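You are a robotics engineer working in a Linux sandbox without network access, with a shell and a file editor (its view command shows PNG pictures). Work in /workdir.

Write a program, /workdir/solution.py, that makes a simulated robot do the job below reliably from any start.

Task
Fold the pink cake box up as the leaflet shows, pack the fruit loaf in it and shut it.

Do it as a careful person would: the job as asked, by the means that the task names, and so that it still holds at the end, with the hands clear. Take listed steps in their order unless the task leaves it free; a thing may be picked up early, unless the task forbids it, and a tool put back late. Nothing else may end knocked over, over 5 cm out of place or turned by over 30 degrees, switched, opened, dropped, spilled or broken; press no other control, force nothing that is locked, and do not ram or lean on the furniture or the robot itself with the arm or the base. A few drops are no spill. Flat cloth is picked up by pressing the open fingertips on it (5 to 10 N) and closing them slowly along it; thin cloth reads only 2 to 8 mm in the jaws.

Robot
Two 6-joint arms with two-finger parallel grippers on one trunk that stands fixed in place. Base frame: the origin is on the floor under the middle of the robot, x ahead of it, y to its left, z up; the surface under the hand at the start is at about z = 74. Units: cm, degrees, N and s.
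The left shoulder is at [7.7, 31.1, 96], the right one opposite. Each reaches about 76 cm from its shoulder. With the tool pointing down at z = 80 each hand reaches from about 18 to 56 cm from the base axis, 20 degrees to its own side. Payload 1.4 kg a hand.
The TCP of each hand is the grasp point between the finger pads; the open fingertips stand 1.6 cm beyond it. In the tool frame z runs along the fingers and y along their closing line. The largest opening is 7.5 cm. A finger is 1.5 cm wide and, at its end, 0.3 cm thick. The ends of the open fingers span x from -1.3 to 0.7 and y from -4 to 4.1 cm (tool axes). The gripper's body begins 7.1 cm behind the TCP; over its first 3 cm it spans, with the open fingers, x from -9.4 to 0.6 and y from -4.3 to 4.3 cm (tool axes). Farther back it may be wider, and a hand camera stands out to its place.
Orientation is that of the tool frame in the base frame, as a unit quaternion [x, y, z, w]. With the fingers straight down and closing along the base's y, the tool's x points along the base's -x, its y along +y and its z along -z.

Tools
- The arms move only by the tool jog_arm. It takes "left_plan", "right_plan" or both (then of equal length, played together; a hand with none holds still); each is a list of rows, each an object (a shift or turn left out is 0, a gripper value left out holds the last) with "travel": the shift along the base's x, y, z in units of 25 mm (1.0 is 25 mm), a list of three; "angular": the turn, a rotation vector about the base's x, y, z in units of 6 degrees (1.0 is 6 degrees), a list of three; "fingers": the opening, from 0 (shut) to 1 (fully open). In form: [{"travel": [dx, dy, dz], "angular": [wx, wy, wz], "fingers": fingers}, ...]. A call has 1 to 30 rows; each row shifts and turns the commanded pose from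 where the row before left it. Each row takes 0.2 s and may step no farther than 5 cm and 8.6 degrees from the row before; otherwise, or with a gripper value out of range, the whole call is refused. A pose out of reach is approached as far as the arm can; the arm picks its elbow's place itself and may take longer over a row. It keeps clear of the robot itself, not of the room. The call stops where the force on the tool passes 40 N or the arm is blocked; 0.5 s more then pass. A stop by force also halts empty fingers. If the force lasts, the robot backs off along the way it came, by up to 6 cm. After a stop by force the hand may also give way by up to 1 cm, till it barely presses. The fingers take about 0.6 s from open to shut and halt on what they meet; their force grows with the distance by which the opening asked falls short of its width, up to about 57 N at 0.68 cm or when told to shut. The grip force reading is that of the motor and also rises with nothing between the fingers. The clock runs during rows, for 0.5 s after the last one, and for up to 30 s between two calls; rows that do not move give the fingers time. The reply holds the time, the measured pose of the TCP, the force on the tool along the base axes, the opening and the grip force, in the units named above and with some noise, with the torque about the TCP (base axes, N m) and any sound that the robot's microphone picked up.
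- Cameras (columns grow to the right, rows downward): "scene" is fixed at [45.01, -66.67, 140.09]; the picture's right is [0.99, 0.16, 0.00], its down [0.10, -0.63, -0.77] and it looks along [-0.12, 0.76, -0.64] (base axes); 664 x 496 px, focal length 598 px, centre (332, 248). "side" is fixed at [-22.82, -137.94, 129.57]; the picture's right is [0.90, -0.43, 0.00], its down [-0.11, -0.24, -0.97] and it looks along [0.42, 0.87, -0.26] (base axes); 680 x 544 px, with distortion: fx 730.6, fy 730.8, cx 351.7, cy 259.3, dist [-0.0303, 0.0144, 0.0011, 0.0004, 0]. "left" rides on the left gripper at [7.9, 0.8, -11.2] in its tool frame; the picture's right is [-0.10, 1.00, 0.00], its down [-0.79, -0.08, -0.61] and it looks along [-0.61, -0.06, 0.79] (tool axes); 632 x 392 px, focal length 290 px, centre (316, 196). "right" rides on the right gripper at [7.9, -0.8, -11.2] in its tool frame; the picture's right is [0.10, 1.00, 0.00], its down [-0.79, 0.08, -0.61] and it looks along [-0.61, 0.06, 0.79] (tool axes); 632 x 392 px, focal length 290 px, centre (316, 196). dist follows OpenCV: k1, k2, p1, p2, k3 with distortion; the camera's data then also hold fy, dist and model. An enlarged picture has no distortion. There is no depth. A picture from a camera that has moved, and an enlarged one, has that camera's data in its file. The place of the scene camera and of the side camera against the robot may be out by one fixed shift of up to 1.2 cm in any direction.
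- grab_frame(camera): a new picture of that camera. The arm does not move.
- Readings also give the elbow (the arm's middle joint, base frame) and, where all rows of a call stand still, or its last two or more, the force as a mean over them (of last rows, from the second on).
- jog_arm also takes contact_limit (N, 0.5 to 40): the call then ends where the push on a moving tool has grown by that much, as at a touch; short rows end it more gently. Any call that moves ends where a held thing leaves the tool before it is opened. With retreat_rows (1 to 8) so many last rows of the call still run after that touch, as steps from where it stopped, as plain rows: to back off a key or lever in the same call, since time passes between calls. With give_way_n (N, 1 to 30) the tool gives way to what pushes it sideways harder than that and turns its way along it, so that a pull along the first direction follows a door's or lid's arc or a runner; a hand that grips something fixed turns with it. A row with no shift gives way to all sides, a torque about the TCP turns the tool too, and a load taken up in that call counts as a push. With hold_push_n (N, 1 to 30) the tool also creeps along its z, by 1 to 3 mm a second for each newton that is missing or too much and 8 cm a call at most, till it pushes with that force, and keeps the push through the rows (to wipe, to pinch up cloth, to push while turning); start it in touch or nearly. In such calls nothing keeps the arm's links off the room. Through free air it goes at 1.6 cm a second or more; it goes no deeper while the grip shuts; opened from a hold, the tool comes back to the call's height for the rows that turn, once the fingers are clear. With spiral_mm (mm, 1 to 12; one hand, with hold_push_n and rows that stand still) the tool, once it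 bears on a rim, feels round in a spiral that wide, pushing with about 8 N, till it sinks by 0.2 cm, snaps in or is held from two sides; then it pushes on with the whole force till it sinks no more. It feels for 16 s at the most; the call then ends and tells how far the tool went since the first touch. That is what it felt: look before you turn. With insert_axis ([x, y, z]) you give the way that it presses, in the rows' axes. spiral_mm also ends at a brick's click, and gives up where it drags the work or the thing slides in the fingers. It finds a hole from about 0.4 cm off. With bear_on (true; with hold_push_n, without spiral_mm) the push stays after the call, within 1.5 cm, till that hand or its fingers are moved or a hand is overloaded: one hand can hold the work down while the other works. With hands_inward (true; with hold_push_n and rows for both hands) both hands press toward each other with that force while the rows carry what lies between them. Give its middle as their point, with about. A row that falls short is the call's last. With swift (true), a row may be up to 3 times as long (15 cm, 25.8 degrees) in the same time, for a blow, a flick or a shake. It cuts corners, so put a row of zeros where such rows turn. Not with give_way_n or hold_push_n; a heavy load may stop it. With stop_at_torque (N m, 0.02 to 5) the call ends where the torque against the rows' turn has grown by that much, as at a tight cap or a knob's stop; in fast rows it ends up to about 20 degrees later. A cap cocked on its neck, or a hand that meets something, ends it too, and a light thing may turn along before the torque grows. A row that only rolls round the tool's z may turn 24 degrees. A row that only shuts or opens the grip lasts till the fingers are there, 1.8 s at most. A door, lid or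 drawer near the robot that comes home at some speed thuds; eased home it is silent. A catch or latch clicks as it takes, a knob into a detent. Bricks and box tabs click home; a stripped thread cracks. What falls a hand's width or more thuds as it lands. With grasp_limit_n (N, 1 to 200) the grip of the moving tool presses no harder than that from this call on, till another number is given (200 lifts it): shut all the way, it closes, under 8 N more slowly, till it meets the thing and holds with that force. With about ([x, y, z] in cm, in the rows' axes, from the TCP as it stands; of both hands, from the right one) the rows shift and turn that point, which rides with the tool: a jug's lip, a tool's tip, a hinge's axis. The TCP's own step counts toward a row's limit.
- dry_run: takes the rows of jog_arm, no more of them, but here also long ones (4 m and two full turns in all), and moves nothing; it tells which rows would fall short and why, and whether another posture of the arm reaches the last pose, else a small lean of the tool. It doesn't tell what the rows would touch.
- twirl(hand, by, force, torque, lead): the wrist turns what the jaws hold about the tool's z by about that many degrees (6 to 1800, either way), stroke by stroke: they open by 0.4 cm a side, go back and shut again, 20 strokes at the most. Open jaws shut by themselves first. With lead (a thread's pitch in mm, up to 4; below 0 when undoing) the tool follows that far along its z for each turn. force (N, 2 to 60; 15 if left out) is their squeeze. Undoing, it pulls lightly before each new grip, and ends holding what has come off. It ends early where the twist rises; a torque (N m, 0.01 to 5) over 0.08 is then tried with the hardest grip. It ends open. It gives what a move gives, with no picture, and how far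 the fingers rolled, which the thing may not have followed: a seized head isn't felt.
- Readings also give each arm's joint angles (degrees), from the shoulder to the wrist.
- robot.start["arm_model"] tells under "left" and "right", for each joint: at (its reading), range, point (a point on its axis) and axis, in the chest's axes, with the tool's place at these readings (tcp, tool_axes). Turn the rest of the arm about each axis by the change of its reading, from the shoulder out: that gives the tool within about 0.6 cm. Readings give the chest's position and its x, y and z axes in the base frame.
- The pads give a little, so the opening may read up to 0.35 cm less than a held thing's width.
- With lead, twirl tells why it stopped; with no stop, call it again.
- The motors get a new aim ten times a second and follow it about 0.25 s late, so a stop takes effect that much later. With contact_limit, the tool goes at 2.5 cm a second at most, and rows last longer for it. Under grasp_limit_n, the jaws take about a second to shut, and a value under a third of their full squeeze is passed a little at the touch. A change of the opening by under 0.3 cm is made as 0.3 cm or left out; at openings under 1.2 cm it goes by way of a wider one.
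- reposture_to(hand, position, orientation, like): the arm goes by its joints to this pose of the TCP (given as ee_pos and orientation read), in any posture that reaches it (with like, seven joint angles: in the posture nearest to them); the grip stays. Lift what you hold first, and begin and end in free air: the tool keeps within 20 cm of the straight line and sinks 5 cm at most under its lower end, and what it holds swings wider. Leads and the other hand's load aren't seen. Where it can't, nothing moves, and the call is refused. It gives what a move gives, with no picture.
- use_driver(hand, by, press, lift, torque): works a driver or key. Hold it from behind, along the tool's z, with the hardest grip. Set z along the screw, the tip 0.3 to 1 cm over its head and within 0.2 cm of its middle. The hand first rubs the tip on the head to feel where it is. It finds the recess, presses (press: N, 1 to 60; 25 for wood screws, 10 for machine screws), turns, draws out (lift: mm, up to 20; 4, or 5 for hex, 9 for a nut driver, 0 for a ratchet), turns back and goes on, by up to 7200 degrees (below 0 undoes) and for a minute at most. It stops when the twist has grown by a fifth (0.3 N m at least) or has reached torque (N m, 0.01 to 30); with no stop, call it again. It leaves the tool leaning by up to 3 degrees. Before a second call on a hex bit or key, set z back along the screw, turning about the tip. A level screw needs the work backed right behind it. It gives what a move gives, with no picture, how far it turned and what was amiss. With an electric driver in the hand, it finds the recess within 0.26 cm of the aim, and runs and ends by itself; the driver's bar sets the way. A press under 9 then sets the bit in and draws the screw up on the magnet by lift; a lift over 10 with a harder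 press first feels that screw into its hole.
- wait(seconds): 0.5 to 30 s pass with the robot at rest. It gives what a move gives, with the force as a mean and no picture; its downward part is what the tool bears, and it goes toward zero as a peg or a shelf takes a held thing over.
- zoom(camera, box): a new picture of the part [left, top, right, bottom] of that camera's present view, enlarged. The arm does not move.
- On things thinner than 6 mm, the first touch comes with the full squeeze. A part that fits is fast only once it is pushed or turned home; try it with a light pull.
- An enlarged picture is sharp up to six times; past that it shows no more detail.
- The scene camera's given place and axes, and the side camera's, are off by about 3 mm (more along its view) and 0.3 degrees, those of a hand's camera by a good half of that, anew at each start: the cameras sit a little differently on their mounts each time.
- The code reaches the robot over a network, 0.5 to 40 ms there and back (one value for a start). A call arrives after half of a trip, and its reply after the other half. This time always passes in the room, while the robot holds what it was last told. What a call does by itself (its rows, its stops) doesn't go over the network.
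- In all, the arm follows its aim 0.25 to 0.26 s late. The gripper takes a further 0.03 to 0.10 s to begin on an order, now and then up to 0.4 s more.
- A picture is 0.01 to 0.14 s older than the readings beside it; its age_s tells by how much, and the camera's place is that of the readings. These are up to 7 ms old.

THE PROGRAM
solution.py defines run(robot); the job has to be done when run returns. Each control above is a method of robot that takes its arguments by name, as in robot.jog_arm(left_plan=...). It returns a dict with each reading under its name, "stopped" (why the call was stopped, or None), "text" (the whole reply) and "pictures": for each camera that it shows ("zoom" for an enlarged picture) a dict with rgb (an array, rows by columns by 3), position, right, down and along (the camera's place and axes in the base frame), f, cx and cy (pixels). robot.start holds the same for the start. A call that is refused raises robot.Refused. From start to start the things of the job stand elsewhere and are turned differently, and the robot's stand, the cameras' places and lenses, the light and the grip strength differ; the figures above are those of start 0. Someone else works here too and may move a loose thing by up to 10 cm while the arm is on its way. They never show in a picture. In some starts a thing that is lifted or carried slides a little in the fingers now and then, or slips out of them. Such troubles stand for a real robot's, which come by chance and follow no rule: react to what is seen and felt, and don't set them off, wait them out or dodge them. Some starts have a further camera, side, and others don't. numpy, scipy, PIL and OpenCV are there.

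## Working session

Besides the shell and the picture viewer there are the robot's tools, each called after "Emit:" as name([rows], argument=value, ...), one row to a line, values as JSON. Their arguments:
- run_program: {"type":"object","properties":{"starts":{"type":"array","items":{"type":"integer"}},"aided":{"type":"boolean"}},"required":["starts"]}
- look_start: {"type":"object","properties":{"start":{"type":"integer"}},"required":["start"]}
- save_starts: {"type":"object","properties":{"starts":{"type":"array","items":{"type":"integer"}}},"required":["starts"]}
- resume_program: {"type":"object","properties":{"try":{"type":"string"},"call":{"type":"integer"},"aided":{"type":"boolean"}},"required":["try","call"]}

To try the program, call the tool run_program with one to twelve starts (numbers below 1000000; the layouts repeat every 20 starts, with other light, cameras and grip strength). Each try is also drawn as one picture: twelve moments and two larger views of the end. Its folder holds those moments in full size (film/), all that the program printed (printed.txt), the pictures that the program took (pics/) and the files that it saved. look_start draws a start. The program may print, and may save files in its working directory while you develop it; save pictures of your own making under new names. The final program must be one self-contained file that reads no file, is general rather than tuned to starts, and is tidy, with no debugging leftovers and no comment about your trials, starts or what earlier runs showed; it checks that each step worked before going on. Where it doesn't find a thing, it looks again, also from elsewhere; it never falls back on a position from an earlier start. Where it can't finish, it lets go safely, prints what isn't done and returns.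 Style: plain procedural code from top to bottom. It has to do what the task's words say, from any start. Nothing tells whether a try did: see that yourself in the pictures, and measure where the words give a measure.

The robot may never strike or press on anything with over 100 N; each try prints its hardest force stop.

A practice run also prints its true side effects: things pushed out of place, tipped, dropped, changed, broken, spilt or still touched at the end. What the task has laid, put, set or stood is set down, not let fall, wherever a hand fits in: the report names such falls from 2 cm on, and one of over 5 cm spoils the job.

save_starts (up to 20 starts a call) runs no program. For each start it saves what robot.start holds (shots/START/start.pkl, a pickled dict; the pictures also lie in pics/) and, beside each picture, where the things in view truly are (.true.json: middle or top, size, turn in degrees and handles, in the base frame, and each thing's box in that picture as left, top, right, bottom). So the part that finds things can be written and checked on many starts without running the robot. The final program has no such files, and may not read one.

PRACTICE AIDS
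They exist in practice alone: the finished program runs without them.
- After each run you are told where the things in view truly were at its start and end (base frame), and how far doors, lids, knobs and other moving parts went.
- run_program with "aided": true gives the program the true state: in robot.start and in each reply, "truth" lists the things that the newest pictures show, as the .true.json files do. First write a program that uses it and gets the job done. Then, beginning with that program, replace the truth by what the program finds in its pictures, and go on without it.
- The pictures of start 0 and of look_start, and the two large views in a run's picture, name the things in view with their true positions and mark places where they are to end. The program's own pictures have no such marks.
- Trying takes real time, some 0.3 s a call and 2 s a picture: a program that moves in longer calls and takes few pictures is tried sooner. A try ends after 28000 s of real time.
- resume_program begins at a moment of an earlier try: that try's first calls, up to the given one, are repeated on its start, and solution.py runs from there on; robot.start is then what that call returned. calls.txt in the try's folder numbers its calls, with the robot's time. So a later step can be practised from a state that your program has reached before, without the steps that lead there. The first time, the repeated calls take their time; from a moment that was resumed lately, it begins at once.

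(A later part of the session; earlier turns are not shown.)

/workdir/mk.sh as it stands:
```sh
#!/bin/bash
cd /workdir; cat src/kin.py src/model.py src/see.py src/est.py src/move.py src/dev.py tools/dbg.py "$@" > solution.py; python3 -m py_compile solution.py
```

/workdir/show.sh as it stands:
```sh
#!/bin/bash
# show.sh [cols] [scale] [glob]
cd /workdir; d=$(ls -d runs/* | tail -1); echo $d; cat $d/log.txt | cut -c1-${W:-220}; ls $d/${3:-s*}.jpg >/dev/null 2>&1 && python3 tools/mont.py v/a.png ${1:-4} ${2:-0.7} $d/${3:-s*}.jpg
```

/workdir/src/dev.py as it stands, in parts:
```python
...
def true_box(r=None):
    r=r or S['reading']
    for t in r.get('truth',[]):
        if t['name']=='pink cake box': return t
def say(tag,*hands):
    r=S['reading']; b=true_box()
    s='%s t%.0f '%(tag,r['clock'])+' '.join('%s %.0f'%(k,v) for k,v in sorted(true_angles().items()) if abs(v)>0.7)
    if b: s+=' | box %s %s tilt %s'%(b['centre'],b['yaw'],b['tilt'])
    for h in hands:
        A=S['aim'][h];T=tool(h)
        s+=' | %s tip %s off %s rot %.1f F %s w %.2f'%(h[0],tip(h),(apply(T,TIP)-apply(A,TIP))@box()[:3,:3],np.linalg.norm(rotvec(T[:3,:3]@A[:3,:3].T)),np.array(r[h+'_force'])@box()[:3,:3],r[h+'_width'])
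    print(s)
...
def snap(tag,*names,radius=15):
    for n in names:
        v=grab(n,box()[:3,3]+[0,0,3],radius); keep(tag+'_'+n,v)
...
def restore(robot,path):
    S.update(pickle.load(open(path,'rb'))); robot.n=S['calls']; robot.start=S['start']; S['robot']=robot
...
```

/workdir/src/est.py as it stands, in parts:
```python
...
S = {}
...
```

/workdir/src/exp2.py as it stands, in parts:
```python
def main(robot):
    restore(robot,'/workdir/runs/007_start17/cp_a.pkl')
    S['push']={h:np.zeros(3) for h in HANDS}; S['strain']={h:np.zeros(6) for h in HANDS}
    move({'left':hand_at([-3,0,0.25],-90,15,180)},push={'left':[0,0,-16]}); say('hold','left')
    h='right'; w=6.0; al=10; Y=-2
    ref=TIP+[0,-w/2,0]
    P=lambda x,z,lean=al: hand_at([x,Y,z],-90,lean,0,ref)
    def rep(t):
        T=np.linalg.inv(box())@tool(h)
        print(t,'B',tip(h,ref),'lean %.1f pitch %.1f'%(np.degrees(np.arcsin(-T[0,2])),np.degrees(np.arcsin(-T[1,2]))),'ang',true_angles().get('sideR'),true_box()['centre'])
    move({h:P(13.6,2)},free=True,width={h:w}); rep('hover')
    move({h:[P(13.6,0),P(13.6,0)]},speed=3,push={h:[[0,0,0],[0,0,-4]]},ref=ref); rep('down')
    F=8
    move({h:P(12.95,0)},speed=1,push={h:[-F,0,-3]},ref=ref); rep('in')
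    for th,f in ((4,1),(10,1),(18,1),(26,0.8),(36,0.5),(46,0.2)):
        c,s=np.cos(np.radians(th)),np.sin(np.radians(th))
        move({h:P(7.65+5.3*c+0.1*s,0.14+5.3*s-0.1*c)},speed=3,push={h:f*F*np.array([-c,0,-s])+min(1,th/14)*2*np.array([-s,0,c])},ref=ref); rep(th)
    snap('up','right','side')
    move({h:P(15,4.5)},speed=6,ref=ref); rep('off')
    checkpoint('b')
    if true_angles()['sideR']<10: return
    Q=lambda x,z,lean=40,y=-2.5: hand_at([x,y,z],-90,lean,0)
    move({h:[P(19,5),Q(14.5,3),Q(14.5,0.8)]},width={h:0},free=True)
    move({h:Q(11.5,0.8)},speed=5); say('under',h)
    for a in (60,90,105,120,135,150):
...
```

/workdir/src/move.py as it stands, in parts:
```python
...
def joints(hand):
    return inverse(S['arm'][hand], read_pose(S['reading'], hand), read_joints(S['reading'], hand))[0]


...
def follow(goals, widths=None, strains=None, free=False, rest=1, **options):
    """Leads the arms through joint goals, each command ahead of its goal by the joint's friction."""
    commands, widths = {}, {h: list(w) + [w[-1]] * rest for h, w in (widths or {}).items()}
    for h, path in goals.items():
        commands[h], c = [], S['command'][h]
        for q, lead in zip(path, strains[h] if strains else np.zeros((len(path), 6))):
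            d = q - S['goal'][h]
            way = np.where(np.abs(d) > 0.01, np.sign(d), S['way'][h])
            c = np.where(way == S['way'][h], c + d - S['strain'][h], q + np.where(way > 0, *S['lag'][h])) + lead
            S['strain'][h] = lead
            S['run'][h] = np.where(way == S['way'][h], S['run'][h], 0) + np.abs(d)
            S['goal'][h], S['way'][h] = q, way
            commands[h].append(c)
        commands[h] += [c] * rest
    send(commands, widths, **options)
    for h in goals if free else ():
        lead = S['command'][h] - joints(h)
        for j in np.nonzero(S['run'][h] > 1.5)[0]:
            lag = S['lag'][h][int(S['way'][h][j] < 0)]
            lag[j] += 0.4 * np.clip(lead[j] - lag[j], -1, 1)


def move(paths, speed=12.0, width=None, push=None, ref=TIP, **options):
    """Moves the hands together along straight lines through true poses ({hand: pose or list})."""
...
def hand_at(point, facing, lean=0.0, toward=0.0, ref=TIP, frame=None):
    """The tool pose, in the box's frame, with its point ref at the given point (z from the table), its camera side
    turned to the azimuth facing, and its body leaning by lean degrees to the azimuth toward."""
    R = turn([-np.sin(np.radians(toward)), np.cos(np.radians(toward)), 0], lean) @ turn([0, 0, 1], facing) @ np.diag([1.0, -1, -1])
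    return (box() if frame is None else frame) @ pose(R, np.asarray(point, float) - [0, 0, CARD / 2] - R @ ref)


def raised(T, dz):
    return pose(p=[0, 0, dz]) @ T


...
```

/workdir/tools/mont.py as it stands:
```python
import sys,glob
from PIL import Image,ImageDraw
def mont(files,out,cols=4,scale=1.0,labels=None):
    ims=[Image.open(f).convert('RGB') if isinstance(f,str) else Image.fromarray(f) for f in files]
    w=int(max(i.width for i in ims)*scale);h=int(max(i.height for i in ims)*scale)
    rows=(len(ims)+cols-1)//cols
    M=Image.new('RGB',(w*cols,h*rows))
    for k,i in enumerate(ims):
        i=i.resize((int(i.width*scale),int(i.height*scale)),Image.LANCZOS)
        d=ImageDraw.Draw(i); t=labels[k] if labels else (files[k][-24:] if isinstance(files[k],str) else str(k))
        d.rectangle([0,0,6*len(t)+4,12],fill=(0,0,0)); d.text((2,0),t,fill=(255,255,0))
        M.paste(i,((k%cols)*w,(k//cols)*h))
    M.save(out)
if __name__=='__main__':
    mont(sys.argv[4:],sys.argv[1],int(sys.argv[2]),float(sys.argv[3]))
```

Emit:
resume_program(try="007_start17", call=9, aided=true)

```text
start 17: the program ran to its end; ended at 24 s after 13 calls; force stops 0; side effects: cake box is still touched; picture: runs/020_start17/film.png
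truly, at the start (base frame, cm): pink cake box middle [37.4, 1.9, 74.1], turned -100.0 degrees; fruit loaf middle [40.1, -21.6, 75.5], turned -105.0 degrees; pink cake box inside top [37.5, 1.9, 74.3], turned -100.0 degrees; pink cake box right side middle [35.6, -8.2, 74.1], turned to -0.0 degrees (shut 90.0, open 0.0); pink cake box right back ear middle [43.2, -9.6, 74.1], turned to 0.0 degrees (shut 90.0, open 0.0); pink cake box right front ear middle [27.9, -6.8, 74.1], turned to -0.0 degrees (shut 90.0, open 0.0); pink cake box right lid wing middle [50.9, -9.6, 74.1], turned to 0.0 degrees (shut 90.0, open 0.0); cake box leaflet middle [65.9, 44.6, 87.3], turned -92.0 degrees; pink cake box back wall middle [45.1, 0.5, 74.1], turned to -0.0 degrees (shut 90.0, open 0.0); pink cake box front wall middle [29.7, 3.3, 74.1], turned to -0.0 degrees (shut 90.0, open 0.0); pink cake box lid middle [52.3, -0.7, 74.1], turned to -0.0 degrees (shut 90.0, open 0.0); pink cake box wall top middle [26.7, 3.8, 74.1], turned to -0.0 degrees (shut 90.0, open 0.0); pink cake box inner wall middle [23.8, 4.4, 74.1], turned to -0.0 degrees (shut 90.0, open 0.0); pink cake box lid flap middle [59.0, -1.9, 74.1], turned to -0.0 degrees (shut 90.0, open 0.0); pink cake box left front ear middle [31.6, 13.4, 74.1], turned to -0.0 degrees (shut 90.0, open 0.0); pink cake box left side middle [39.2, 12.1, 74.1], turned to -0.0 degrees (shut 90.0, open 0.0)
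truly, at the end (base frame, cm): pink cake box middle [37.6, 2.4, 74.1], turned -101.0 degrees; fruit loaf middle [40.1, -21.6, 75.5], turned -105.0 degrees; pink cake box inside top [37.7, 2.3, 74.3], turned -101.0 degrees; pink cake box left side middle [39.5, 12.5, 74.2], turned to 0.0 degrees (shut 90.0, open 0.0); pink cake box right side middle [35.7, -7.8, 74.2], turned to 1.9 degrees (shut 90.0, open 0.0); pink cake box front wall middle [29.9, 3.8, 74.2], turned to 0.0 degrees (shut 90.0, open 0.0); pink cake box right front ear middle [28.1, -6.3, 74.2], turned to 0.0 degrees (shut 90.0, open 0.0); pink cake box back wall middle [45.3, 0.9, 74.1], turned to 0.0 degrees (shut 90.0, open 0.0); pink cake box left front ear middle [31.8, 13.9, 74.2], turned to 0.0 degrees (shut 90.0, open 0.0); pink cake box left back ear middle [47.1, 11.1, 74.2], turned to 0.0 degrees (shut 90.0, open 0.0); pink cake box wall top middle [26.9, 4.4, 74.2], turned to -0.0 degrees (shut 90.0, open 0.0); pink cake box right back ear middle [43.3, -9.2, 74.2], turned to 0.0 degrees (shut 90.0, open 0.0); pink cake box inner wall middle [24.0, 4.9, 74.2], turned to -0.0 degrees (shut 90.0, open 0.0); pink cake box lid middle [52.4, -0.4, 74.2], turned to -0.0 degrees (shut 90.0, open 0.0); pink cake box left lid wing middle [54.3, 8.4, 74.2], turned to 0.0 degrees (shut 90.0, open 0.0); pink cake box right lid wing middle [51.0, -9.3, 74.2], turned to 0.0 degrees (shut 90.0, open 0.0)
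truly, parts that move: pink cake box right side turns from 90 (shut) to 0 (open) degrees: -0 at the start, -0 to 15 on the way, 1.9 at the end; pink cake box right back ear turns from 90 (shut) to 0 (open) degrees: 0 at the start, 0 to 0 on the way, 0 at the end; pink cake box right front ear turns from 90 (shut) to 0 (open) degrees: -0 at the start, -0 to -0 on the way, 0 at the end; pink cake box right lid wing turns from 90 (shut) to 0 (open) degrees: 0 at the start, 0 to 0 on the way, 0 at the end; pink cake box back wall turns from 90 (shut) to 0 (open) degrees: -0 at the start, -0 to -0 on the way, 0 at the end; pink cake box front wall turns from 90 (shut) to 0 (open) degrees: -0 at the start, -0 to -0 on the way, 0 at the end; pink cake box lid turns from 90 (shut) to 0 (open) degrees: -0 at the start, -0 to -0 on the way, -0 at the end; pink cake box wall top turns from 90 (shut) to 0 (open) degrees: -0 at the start, -0 to -0 on the way, -0 at the end
```

```bash
cd /workdir; ./show.sh 4 0.6
```

```text
runs/020_start17
hold t12  | box [37.4, 1.9, 74.1] -100.0 tilt 0 | l tip [-3.41  0.05  0.15] off [-0.41  0.05 -0.1 ] rot 0.4 F [-0.14 -2.06  7.6 ] w 0.00
hover B [13.1  -1.98  1.95] lean 10.8 pitch 0.2 ang 0.0 [37.4, 1.9, 74.1]
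down B [13.65 -2.56  0.03] lean 9.7 pitch 0.9 ang 0.0 [37.4, 1.9, 74.1]
in B [12.57 -2.39  0.08] lean 10.9 pitch 1.1 ang 0.0 [37.4, 2.0, 74.1]
4 B [12.17 -2.34  0.65] lean 11.5 pitch 0.6 ang 5.9 [37.5, 2.3, 74.1]
10 B [12.08 -2.3   0.97] lean 11.5 pitch 0.6 ang 9.2 [37.6, 2.3, 74.1]
18 B [11.93 -2.3   1.47] lean 11.5 pitch 0.6 ang 15.0 [37.6, 2.4, 74.1]
26 B [ 8.83 -0.9   3.64] lean 17.4 pitch -2.2 ang 1.9 [37.6, 2.4, 74.1]
36 B [ 8.95 -1.15  3.88] lean 16.6 pitch -1.6 ang 1.9 [37.6, 2.4, 74.1]
46 B [ 9.44 -1.41  4.47] lean 14.2 pitch -0.9 ang 1.9 [37.6, 2.4, 74.1]
off B [14.33 -1.96  4.52] lean 12.3 pitch 0.0 ang 1.9 [37.6, 2.4, 74.1]
CHECKPOINT b call 22
```

```bash
cd /workdir; python3 - <<'E'
s=open('/workdir/src/move.py').read()
s=s.replace("""            way = np.where(np.abs(d) > 0.01, np.sign(d), S['way'][h])
""","""            give = d + 0.05 * (lead - S['strain'][h])
            way = np.where(np.abs(give) > 0.01, np.sign(give), S['way'][h])
""")
open('/workdir/src/move.py','w').write(s)
s=open('/workdir/src/exp2.py').read()
s=s.replace("push={'left':[0,0,-16]}","push={'left':[0,0,-22]}")
s=s.replace("F=8\n","F=14\n").replace("move({h:P(12.95,0)},speed=1,push={h:[-F,0,-3]},ref=ref)","move({h:P(12.95,0),'left':S['aim']['left']},speed=1,push={h:[-F,0,-3],'left':[F/2,0,-22]},ref=ref)")
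s=s.replace("((4,1),(10,1),(18,1),(26,0.8),(36,0.5),(46,0.2))","((6,1),(12,1),(18,1),(24,1),(30,0.9),(38,0.8),(46,0.7))").replace("min(1,th/14)*2*","min(1,th/14)*3*").replace("speed=3,push={h:f*F","speed=1.5,push={h:f*F")
s=s.replace("true_box()['centre'])","true_box()['centre'],S['command'][h]-joints(h),S['strain'][h],S['way'][h])")
open('/workdir/src/exp2.py','w').write(s)
E
./mk.sh src/exp2.py
```

```text
(no output)
```

Emit:
resume_program(try="007_start17", call=9, aided=true)

```text
start 17: the program ran to its end; ended at 120 s after 37 calls; force stops 0; side effects: cake box is still touched; picture: runs/021_start17/film.png
truly, at the start (base frame, cm): pink cake box middle [37.4, 1.9, 74.1], turned -100.0 degrees; fruit loaf middle [40.1, -21.6, 75.5], turned -105.0 degrees; pink cake box inside top [37.5, 1.9, 74.3], turned -100.0 degrees; pink cake box right side middle [35.6, -8.2, 74.1], turned to -0.0 degrees (shut 90.0, open 0.0); pink cake box right back ear middle [43.2, -9.6, 74.1], turned to 0.0 degrees (shut 90.0, open 0.0); pink cake box right front ear middle [27.9, -6.8, 74.1], turned to -0.0 degrees (shut 90.0, open 0.0); pink cake box right lid wing middle [50.9, -9.6, 74.1], turned to 0.0 degrees (shut 90.0, open 0.0); cake box leaflet middle [65.9, 44.6, 87.3], turned -92.0 degrees; pink cake box back wall middle [45.1, 0.5, 74.1], turned to -0.0 degrees (shut 90.0, open 0.0); pink cake box front wall middle [29.7, 3.3, 74.1], turned to -0.0 degrees (shut 90.0, open 0.0); pink cake box lid middle [52.3, -0.7, 74.1], turned to -0.0 degrees (shut 90.0, open 0.0); pink cake box wall top middle [26.7, 3.8, 74.1], turned to -0.0 degrees (shut 90.0, open 0.0); pink cake box inner wall middle [23.8, 4.4, 74.1], turned to -0.0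 degrees (shut 90.0, open 0.0); pink cake box lid flap middle [59.0, -1.9, 74.1], turned to -0.0 degrees (shut 90.0, open 0.0); pink cake box left front ear middle [31.6, 13.4, 74.1], turned to -0.0 degrees (shut 90.0, open 0.0); pink cake box left side middle [39.2, 12.1, 74.1], turned to -0.0 degrees (shut 90.0, open 0.0)
truly, at the end (base frame, cm): pink cake box middle [37.4, 1.8, 74.1], turned -101.0 degrees; fruit loaf middle [40.1, -21.6, 75.5], turned -105.0 degrees; pink cake box inside top [37.6, 1.8, 74.3], turned -101.0 degrees; pink cake box right side middle [35.8, -6.4, 76.7], turned to 72.9 degrees (shut 90.0, open 0.0); pink cake box right front ear middle [28.2, -5.0, 76.7], turned to -0.6 degrees (shut 90.0, open 0.0); pink cake box left side middle [39.4, 12.0, 74.2], turned to 0.0 degrees (shut 90.0, open 0.0); pink cake box front wall middle [29.7, 3.3, 74.2], turned to 0.0 degrees (shut 90.0, open 0.0); pink cake box back wall middle [45.1, 0.4, 74.1], turned to 0.0 degrees (shut 90.0, open 0.0); pink cake box left front ear middle [31.8, 13.4, 74.2], turned to 0.0 degrees (shut 90.0, open 0.0); pink cake box left back ear middle [47.0, 10.5, 74.2], turned to 0.0 degrees (shut 90.0, open 0.0); pink cake box right back ear middle [43.4, -7.9, 76.7], turned to -0.6 degrees (shut 90.0, open 0.0); pink cake box wall top middle [26.8, 3.9, 74.2], turned to -0.0 degrees (shut 90.0, open 0.0); pink cake box inner wall middle [23.9, 4.4, 74.2], turned to -0.0 degrees (shut 90.0, open 0.0); pink cake box lid middle [52.3, -1.0, 74.2], turned to -0.0 degrees (shut 90.0, open 0.0); pink cake box left lid wing middle [54.2, 7.8, 74.1], turned to 0.0 degrees (shut 90.0, open 0.0); pink cake box right lid wing middle [50.8, -9.9, 74.2], turned to -0.0 degrees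 (shut 90.0, open 0.0)
truly, parts that move: pink cake box right side turns from 90 (shut) to 0 (open) degrees: -0 at the start, -0 to 138.4 on the way, 72.9 at the end; pink cake box right back ear turns from 90 (shut) to 0 (open) degrees: 0 at the start, -6.6 to 0 on the way, -0.6 at the end; pink cake box right front ear turns from 90 (shut) to 0 (open) degrees: -0 at the start, -6.6 to -0 on the way, -0.6 at the end; pink cake box right lid wing turns from 90 (shut) to 0 (open) degrees: 0 at the start, 0 to 0 on the way, -0 at the end; pink cake box back wall turns from 90 (shut) to 0 (open) degrees: -0 at the start, -0 to -0 on the way, 0 at the end; pink cake box front wall turns from 90 (shut) to 0 (open) degrees: -0 at the start, -0 to -0 on the way, 0 at the end; pink cake box lid turns from 90 (shut) to 0 (open) degrees: -0 at the start, -0 to -0 on the way, -0 at the end; pink cake box wall top turns from 90 (shut) to 0 (open) degrees: -0 at the start, -0 to -0 on the way, -0 at the end
```

```bash
cd /workdir; ./show.sh 4 0.6
```

```text
runs/021_start17
hold t12  | box [37.4, 1.9, 74.1] -100.0 tilt 0 | l tip [-3.48  0.04  0.03] off [-0.48  0.04 -0.22] rot 0.8 F [-0.54 -3.25 15.5 ] w 0.00
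hover B [13.09 -2.03  1.91] lean 10.8 pitch 0.2 ang 0.0 [37.4, 1.9, 74.1] [ 0.02  1.06 -0.96  1.45  1.15  0.91] [0. 0. 0. 0. 0. 0.] [ 1.  1. -1.  1.  1.  1.]
down B [13.64 -2.62  0.03] lean 9.7 pitch 1.0 ang 0.0 [37.4, 1.9, 74.1] [-0.05  2.42  1.31 -3.11  1.36  0.66] [ 0.    0.88  0.42 -0.92  0.5  -0.15] [ 1.  1.  1. -1.  1.  1.]
in B [12.34 -2.47  0.08] lean 12.1 pitch 1.0 ang -0.0 [37.4, 1.9, 74.1] [  2.64   1.03  -4.34 -14.59  -9.34   3.85] [  2.4   -0.77  -2.46 -14.09 -10.6    3.14] [ 1.  1. -1. -1. -1.  1.]
6 B [12.28 -2.45  0.51] lean 11.9 pitch 1.2 ang 4.4 [37.4, 2.0, 74.1] [  2.64  -3.47  -4.23 -11.45  -9.71   3.98] [  2.41  -1.36  -2.75 -13.51 -11.     3.26] [ 1. -1. -1.  1. -1.  1.]
12 B [12.18 -2.47  1.05] lean 11.9 pitch 1.1 ang 10.3 [37.4, 2.0, 74.1] [  2.61  -3.31  -4.39 -11.49  -9.87   3.83] [  2.44  -1.3   -2.74 -13.74 -11.09   3.29] [ 1. -1. -1.  1. -1.  1.]
18 B [12.05 -2.44  1.65] lean 11.6 pitch 0.9 ang 17.0 [37.4, 2.0, 74.1] [  2.5   -3.    -4.07 -12.06  -8.39   3.59] [  2.44  -1.03  -2.6  -14.04 -10.93   3.25] [ 1. -1. -1.  1.  1.  1.]
24 B [12.03 -2.44  1.79] lean 11.5 pitch 0.9 ang 18.7 [37.4, 2.0, 74.1] [  2.59  -2.99  -4.25 -11.53  -8.05   3.73] [  2.4   -0.64  -2.37 -14.21 -10.52   3.15] [ 1. -1. -1.  1.  1.  1.]
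30 B [11.85 -2.46  2.35] lean 11.3 pitch 1.1 ang 25.1 [37.4, 2.0, 74.1] [  2.35  -2.72  -3.56 -10.74  -6.72   3.39] [  2.13  -0.29  -1.96 -12.9   -9.14   2.75] [ 1. -1. -1.  1.  1.  1.]
38 B [11.5  -2.46  3.11] lean 11.2 pitch 0.9 ang 34.5 [37.4, 2.0, 74.1] [ 2.02 -1.95 -3.34 -9.34 -5.4   2.92] [  1.83   0.09  -1.5  -11.49  -7.61   2.32] [ 1. -1. -1.  1.  1.  1.]
46 B [11.04 -2.46  3.74] lean 11.1 pitch 0.8 ang 43.4 [37.4, 2.0, 74.1] [ 1.71 -1.49 -3.02 -7.89 -4.09  2.37] [ 1.54  0.37 -1.11 -9.99 -6.17  1.9 ] [ 1. -1. -1.  1.  1.  1.]
off B [13.79 -1.57  4.54] lean 13.2 pitch -0.8 ang 17.4 [37.4, 2.0, 74.1] [-0.57 -1.73  0.88  1.23  1.07 -1.15] [0. 0. 0. 0. 0. 0.] [-1. -1.  1. -1. -1. -1.]
CHECKPOINT b call 23
under t30 sideR 17 | box [37.4, 2.0, 74.1] -100.0 tilt 0 | r tip [12.05 -2.42  0.37] off [ 0.55  0.08 -0.43] rot 1.4 F [ 5.8  -3.43  3.9 ] w 0.00
a60 t32 sideR 51 | box [37.4, 2.0, 74.1] -100.0 tilt 0 | r tip [10.44 -2.33  2.95] off [ 0.79  0.17 -0.66] rot 2.1 F [ 2.38  0.32 -3.7 ] w 0.00
back t33 sideR 28 | box [37.4, 2.0, 74.1] -100.0 tilt 0
a90 t36 sideR 77 | box [37.4, 2.0, 74.1] -100.0 tilt 0 | r tip [ 8.47 -2.51  3.56] off [ 0.82 -0.01 -0.58] rot 2.1 F [ 5.13 -2.54  2.3 ] w 0.00
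back t38 sideR 37 | box [37.4, 2.0, 74.1] -100.0 tilt 0
wait t58 sideR 37 | box [37.4, 2.0, 74.1] -101.0 tilt 0
a105 t61 sideR 96 | box [37.4, 2.0, 74.1] -101.0 tilt 0 | r tip [ 7.31 -2.39  3.57] off [ 0.7   0.11 -0.43] rot 1.5 F [ 6.48 -3.31  2.9 ] w 0.00
back t63 sideR 48 | box [37.4, 2.0, 74.1] -101.0 tilt 0
a120 t66 sideR 114 | box [37.4, 1.9, 74.1] -101.0 tilt 0 | r tip [ 6.29 -2.6   3.28] off [ 0.64 -0.1  -0.32] rot 1.5 F [ 4.35 -3.29  3.1 ] w 0.00
back t68 sideR 57 | box [37.4, 1.9, 74.1] -101.0 tilt 0
wait t88 sideR 57 | box [37.4, 1.9, 74.1] -101.0 tilt 0
a135 t91 sideR 130 | box [37.4, 1.9, 74.1] -101.0 tilt 0 | r tip [ 5.43 -2.62  2.84] off [ 0.61 -0.12 -0.13] rot 1.3 F [ 5.43 -3.09  2.7 ] w 0.00
back t94 sideR 66 | box [37.4, 1.9, 74.1] -101.0 tilt 0
a150 t97 bearR -6 fearR -6 sideR 138 | box [37.4, 1.9, 74.1] -101.0 tilt 0 | r tip [ 4.99 -2.63  2.53] off [ 0.81 -0.13  0.39] rot 1.4 F [ 8.33 -3.39  9.1 ] w 0.00
back t100 sideR 73 | box [37.4, 1.9, 74.1] -101.0 tilt 0
wait t120 sideR 73 | box [37.4, 1.8, 74.1] -101.0 tilt 0
```

```bash
cd /workdir
cat > src/exp2.py <<'E'
def main(robot):
    restore(robot,'/workdir/runs/021_start17/cp_b.pkl')
    h='right'
    Q=lambda x,z,lean=40,y=-2.5: hand_at([x,y,z],-90,lean,0)
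    move({h:[raised(S['aim'][h],1),Q(14.5,3),Q(14.5,0.8)]},width={h:0},free=True)
    move({h:Q(11.5,0.8)},speed=5); say('under',h)
    for a,hold in ((100,0),(100,0),(100,0),(100,5),(100,30),(100,60),(165,0),(165,30)):
        arc=[Q(7.65+4*np.cos(np.radians(b)),0.14+4*np.sin(np.radians(b))) for b in np.linspace(20,a,a//15+1)]
        move({'right':arc},speed=8); say('a%d'%a,'right')
        if a>150:
            move({h:arc[-1]},push={h:[-8,0,-15]}); say('pressed',h)
        while hold>0:
            S['reading']=robot.wait(seconds=min(hold,30)); hold-=30; say('held','right')
        move({'right':arc[::-1]},speed=12); say('back')
    snap('end','right','side')
E
./mk.sh src/exp2.py
```

```text
(no output)
```

Emit:
resume_program(try="021_start17", call=23, aided=true)

```text
start 17: the program ran to its end; ended at 200 s after 27 calls; force stops 0; side effects: cake box is still touched; picture: runs/022_start17/film.png
truly, at the start (base frame, cm): pink cake box middle [37.4, 1.9, 74.1], turned -100.0 degrees; fruit loaf middle [40.1, -21.6, 75.5], turned -105.0 degrees; pink cake box inside top [37.5, 1.9, 74.3], turned -100.0 degrees; pink cake box right side middle [35.6, -8.2, 74.1], turned to -0.0 degrees (shut 90.0, open 0.0); pink cake box right back ear middle [43.2, -9.6, 74.1], turned to 0.0 degrees (shut 90.0, open 0.0); pink cake box right front ear middle [27.9, -6.8, 74.1], turned to -0.0 degrees (shut 90.0, open 0.0); pink cake box right lid wing middle [50.9, -9.6, 74.1], turned to 0.0 degrees (shut 90.0, open 0.0); cake box leaflet middle [65.9, 44.6, 87.3], turned -92.0 degrees; pink cake box back wall middle [45.1, 0.5, 74.1], turned to -0.0 degrees (shut 90.0, open 0.0); pink cake box front wall middle [29.7, 3.3, 74.1], turned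 to -0.0 degrees (shut 90.0, open 0.0); pink cake box lid middle [52.3, -0.7, 74.1], turned to -0.0 degrees (shut 90.0, open 0.0); pink cake box wall top middle [26.7, 3.8, 74.1], turned to -0.0 degrees (shut 90.0, open 0.0); pink cake box inner wall middle [23.8, 4.4, 74.1], turned to -0.0 degrees (shut 90.0, open 0.0); pink cake box lid flap middle [59.0, -1.9, 74.1], turned to -0.0 degrees (shut 90.0, open 0.0); pink cake box left front ear middle [31.6, 13.4, 74.1], turned to -0.0 degrees (shut 90.0, open 0.0); pink cake box left side middle [39.2, 12.1, 74.1], turned to -0.0 degrees (shut 90.0, open 0.0)
truly, at the end (base frame, cm): pink cake box middle [37.5, 1.9, 74.1], turned -101.0 degrees; fruit loaf middle [40.1, -21.6, 75.5], turned -105.0 degrees; pink cake box inside top [37.7, 1.9, 74.3], turned -101.0 degrees; pink cake box right front ear middle [29.0, -6.0, 77.0], turned to -44.7 degrees (shut 90.0, open 0.0); pink cake box right side middle [36.1, -5.3, 76.8], turned to 96.0 degrees (shut 90.0, open 0.0); pink cake box left side middle [39.5, 12.1, 74.2], turned to 0.0 degrees (shut 90.0, open 0.0); pink cake box front wall middle [29.8, 3.4, 74.2], turned to 0.0 degrees (shut 90.0, open 0.0); pink cake box back wall middle [45.2, 0.5, 74.1], turned to 0.0 degrees (shut 90.0, open 0.0); pink cake box right back ear middle [42.6, -8.5, 77.0], turned to -42.0 degrees (shut 90.0, open 0.0); pink cake box left front ear middle [31.8, 13.5, 74.2], turned to -0.0 degrees (shut 90.0, open 0.0); pink cake box left back ear middle [47.1, 10.6, 74.2], turned to 0.0 degrees (shut 90.0, open 0.0); pink cake box wall top middle [26.9, 4.0, 74.2], turned to -0.0 degrees (shut 90.0, open 0.0); pink cake box inner wall middle [24.0, 4.5, 74.2], turned to -0.0 degrees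 (shut 90.0, open 0.0); pink cake box lid middle [52.4, -0.9, 74.2], turned to -0.0 degrees (shut 90.0, open 0.0); pink cake box left lid wing middle [54.3, 7.9, 74.2], turned to 0.0 degrees (shut 90.0, open 0.0); pink cake box right lid wing middle [50.9, -9.8, 74.2], turned to 0.0 degrees (shut 90.0, open 0.0)
truly, parts that move: pink cake box right side turns from 90 (shut) to 0 (open) degrees: -0 at the start, -0 to 160.8 on the way, 96 at the end; pink cake box right back ear turns from 90 (shut) to 0 (open) degrees: 0 at the start, -74 to 0 on the way, -42 at the end; pink cake box right front ear turns from 90 (shut) to 0 (open) degrees: -0 at the start, -78 to -0 on the way, -44.7 at the end; pink cake box right lid wing turns from 90 (shut) to 0 (open) degrees: 0 at the start, 0 to 0 on the way, 0 at the end; pink cake box back wall turns from 90 (shut) to 0 (open) degrees: -0 at the start, -0 to -0 on the way, 0 at the end; pink cake box front wall turns from 90 (shut) to 0 (open) degrees: -0 at the start, -0 to -0 on the way, 0 at the end; pink cake box lid turns from 90 (shut) to 0 (open) degrees: -0 at the start, -0 to -0 on the way, -0 at the end; pink cake box wall top turns from 90 (shut) to 0 (open) degrees: -0 at the start, -0 to -0 on the way, -0 at the end
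```

```bash
cd /workdir; W=130 ./show.sh 4 0.6
```

```text
runs/022_start17
under t30 sideR 17 | box [37.4, 2.0, 74.1] -100.0 tilt 0 | r tip [12.09 -2.51  0.49] off [ 0.59 -0.01 -0.31] rot 0.7 F [ 4.71 -3.0
a100 t32 sideR 88 | box [37.4, 2.0, 74.1] -100.0 tilt 0 | r tip [ 7.76 -2.45  3.71] off [ 0.8   0.05 -0.37] rot 1.6 F [ 5.68 -3.35
back t34 sideR 43 | box [37.4, 2.0, 74.1] -100.0 tilt 0
a100 t36 sideR 92 | box [37.4, 2.0, 74.1] -100.0 tilt 0 | r tip [ 7.59 -2.41  3.86] off [ 0.64  0.09 -0.22] rot 1.0 F [ 4.9  -2.98
back t38 sideR 46 | box [37.4, 2.0, 74.1] -100.0 tilt 0
a100 t40 sideR 95 | box [37.4, 2.0, 74.1] -100.0 tilt 0 | r tip [ 7.35 -2.38  3.89] off [ 0.39  0.12 -0.19] rot 0.7 F [ 4.45 -2.15
back t42 sideR 49 | box [37.4, 2.0, 74.1] -100.0 tilt 0
a100 t45 sideR 92 | box [37.4, 2.0, 74.1] -100.0 tilt 0 | r tip [ 7.51 -2.32  3.93] off [ 0.56  0.18 -0.15] rot 0.5 F [ 4.85 -2.69
held t50 sideR 94 | box [37.4, 2.0, 74.1] -101.0 tilt 0 | r tip [ 7.46 -2.31  3.93] off [ 0.51  0.19 -0.15] rot 0.5 F [ 4.83 -2.59
back t52 sideR 53 | box [37.4, 2.0, 74.1] -101.0 tilt 0
a100 t54 sideR 94 | box [37.4, 2.0, 74.1] -101.0 tilt 0 | r tip [ 7.42 -2.34  4.03] off [ 0.47  0.16 -0.05] rot 0.6 F [ 3.86 -3.98
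held t85 sideR 99 | box [37.4, 1.9, 74.1] -101.0 tilt 0 | r tip [ 7.14 -2.27  4.03] off [ 0.19  0.23 -0.05] rot 0.6 F [ 4.41 -1.95
back t87 sideR 57 | box [37.4, 1.9, 74.1] -101.0 tilt 0
a100 t89 sideR 94 | box [37.4, 1.9, 74.1] -101.0 tilt 0 | r tip [ 7.43 -2.19  4.11] off [0.47 0.31 0.03] rot 0.3 F [ 4.17 -3.42  1
held t120 sideR 99 | box [37.5, 1.9, 74.1] -101.0 tilt 0 | r tip [ 7.14 -2.13  4.11] off [0.18 0.37 0.03] rot 0.4 F [ 3.35 -2.25  
held t150 sideR 101 | box [37.5, 1.9, 74.1] -101.0 tilt 0 | r tip [ 6.99 -2.    4.12] off [0.04 0.5  0.04] rot 0.6 F [ 2.85 -0.61 
back t152 sideR 59 | box [37.5, 1.9, 74.1] -101.0 tilt 0
a165 t155 bearR -17 fearR -17 sideR 144 | box [37.5, 1.9, 74.1] -101.0 tilt 0 | r tip [ 4.69 -2.66  2.35] off [ 0.9  -0.16  1.17] 
pressed t157 bearR -73 fearR -73 sideR 160 | box [37.5, 1.9, 74.1] -101.0 tilt 0 | r tip [ 4.27 -2.67  1.39] off [ 0.48 -0.17  0.2
back t161 bearR -36 fearR -36 sideR 85 | box [37.5, 1.9, 74.1] -101.0 tilt 0
a165 t164 bearR -52 fearR -52 sideR 152 | box [37.5, 1.9, 74.1] -101.0 tilt 0 | r tip [ 4.11 -2.5   2.06] off [0.32 0.   0.89] rot
pressed t166 bearR -74 fearR -76 sideR 160 | box [37.5, 1.9, 74.1] -101.0 tilt 0 | r tip [ 3.95 -2.51  1.48] off [ 0.17 -0.01  0.3
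held t196 bearR -74 fearR -78 sideR 161 | box [37.5, 1.9, 74.1] -101.0 tilt 0 | r tip [ 3.85 -2.46  1.47] off [0.07 0.04 0.29] rot
back t200 bearR -42 fearR -45 sideR 96 | box [37.5, 1.9, 74.1] -101.0 tilt 0
```

```bash
cd /workdir
ls runs/021_start17/*.jpg; python3 tools/mont.py v/a.png 2 1.1 runs/021_start17/s02*.jpg runs/021_start17/s04*.jpg runs/021_start17/s03*.jpg runs/021_start17/s08*.jpg
```

```text
runs/021_start17/s01_up_right.jpg
runs/021_start17/s02_up_side.jpg
runs/021_start17/s03_a90_right.jpg
runs/021_start17/s04_a90_side.jpg
runs/021_start17/s05_a150_right.jpg
runs/021_start17/s06_a150_side.jpg
runs/021_start17/s07_end_right.jpg
runs/021_start17/s08_end_side.jpg
```

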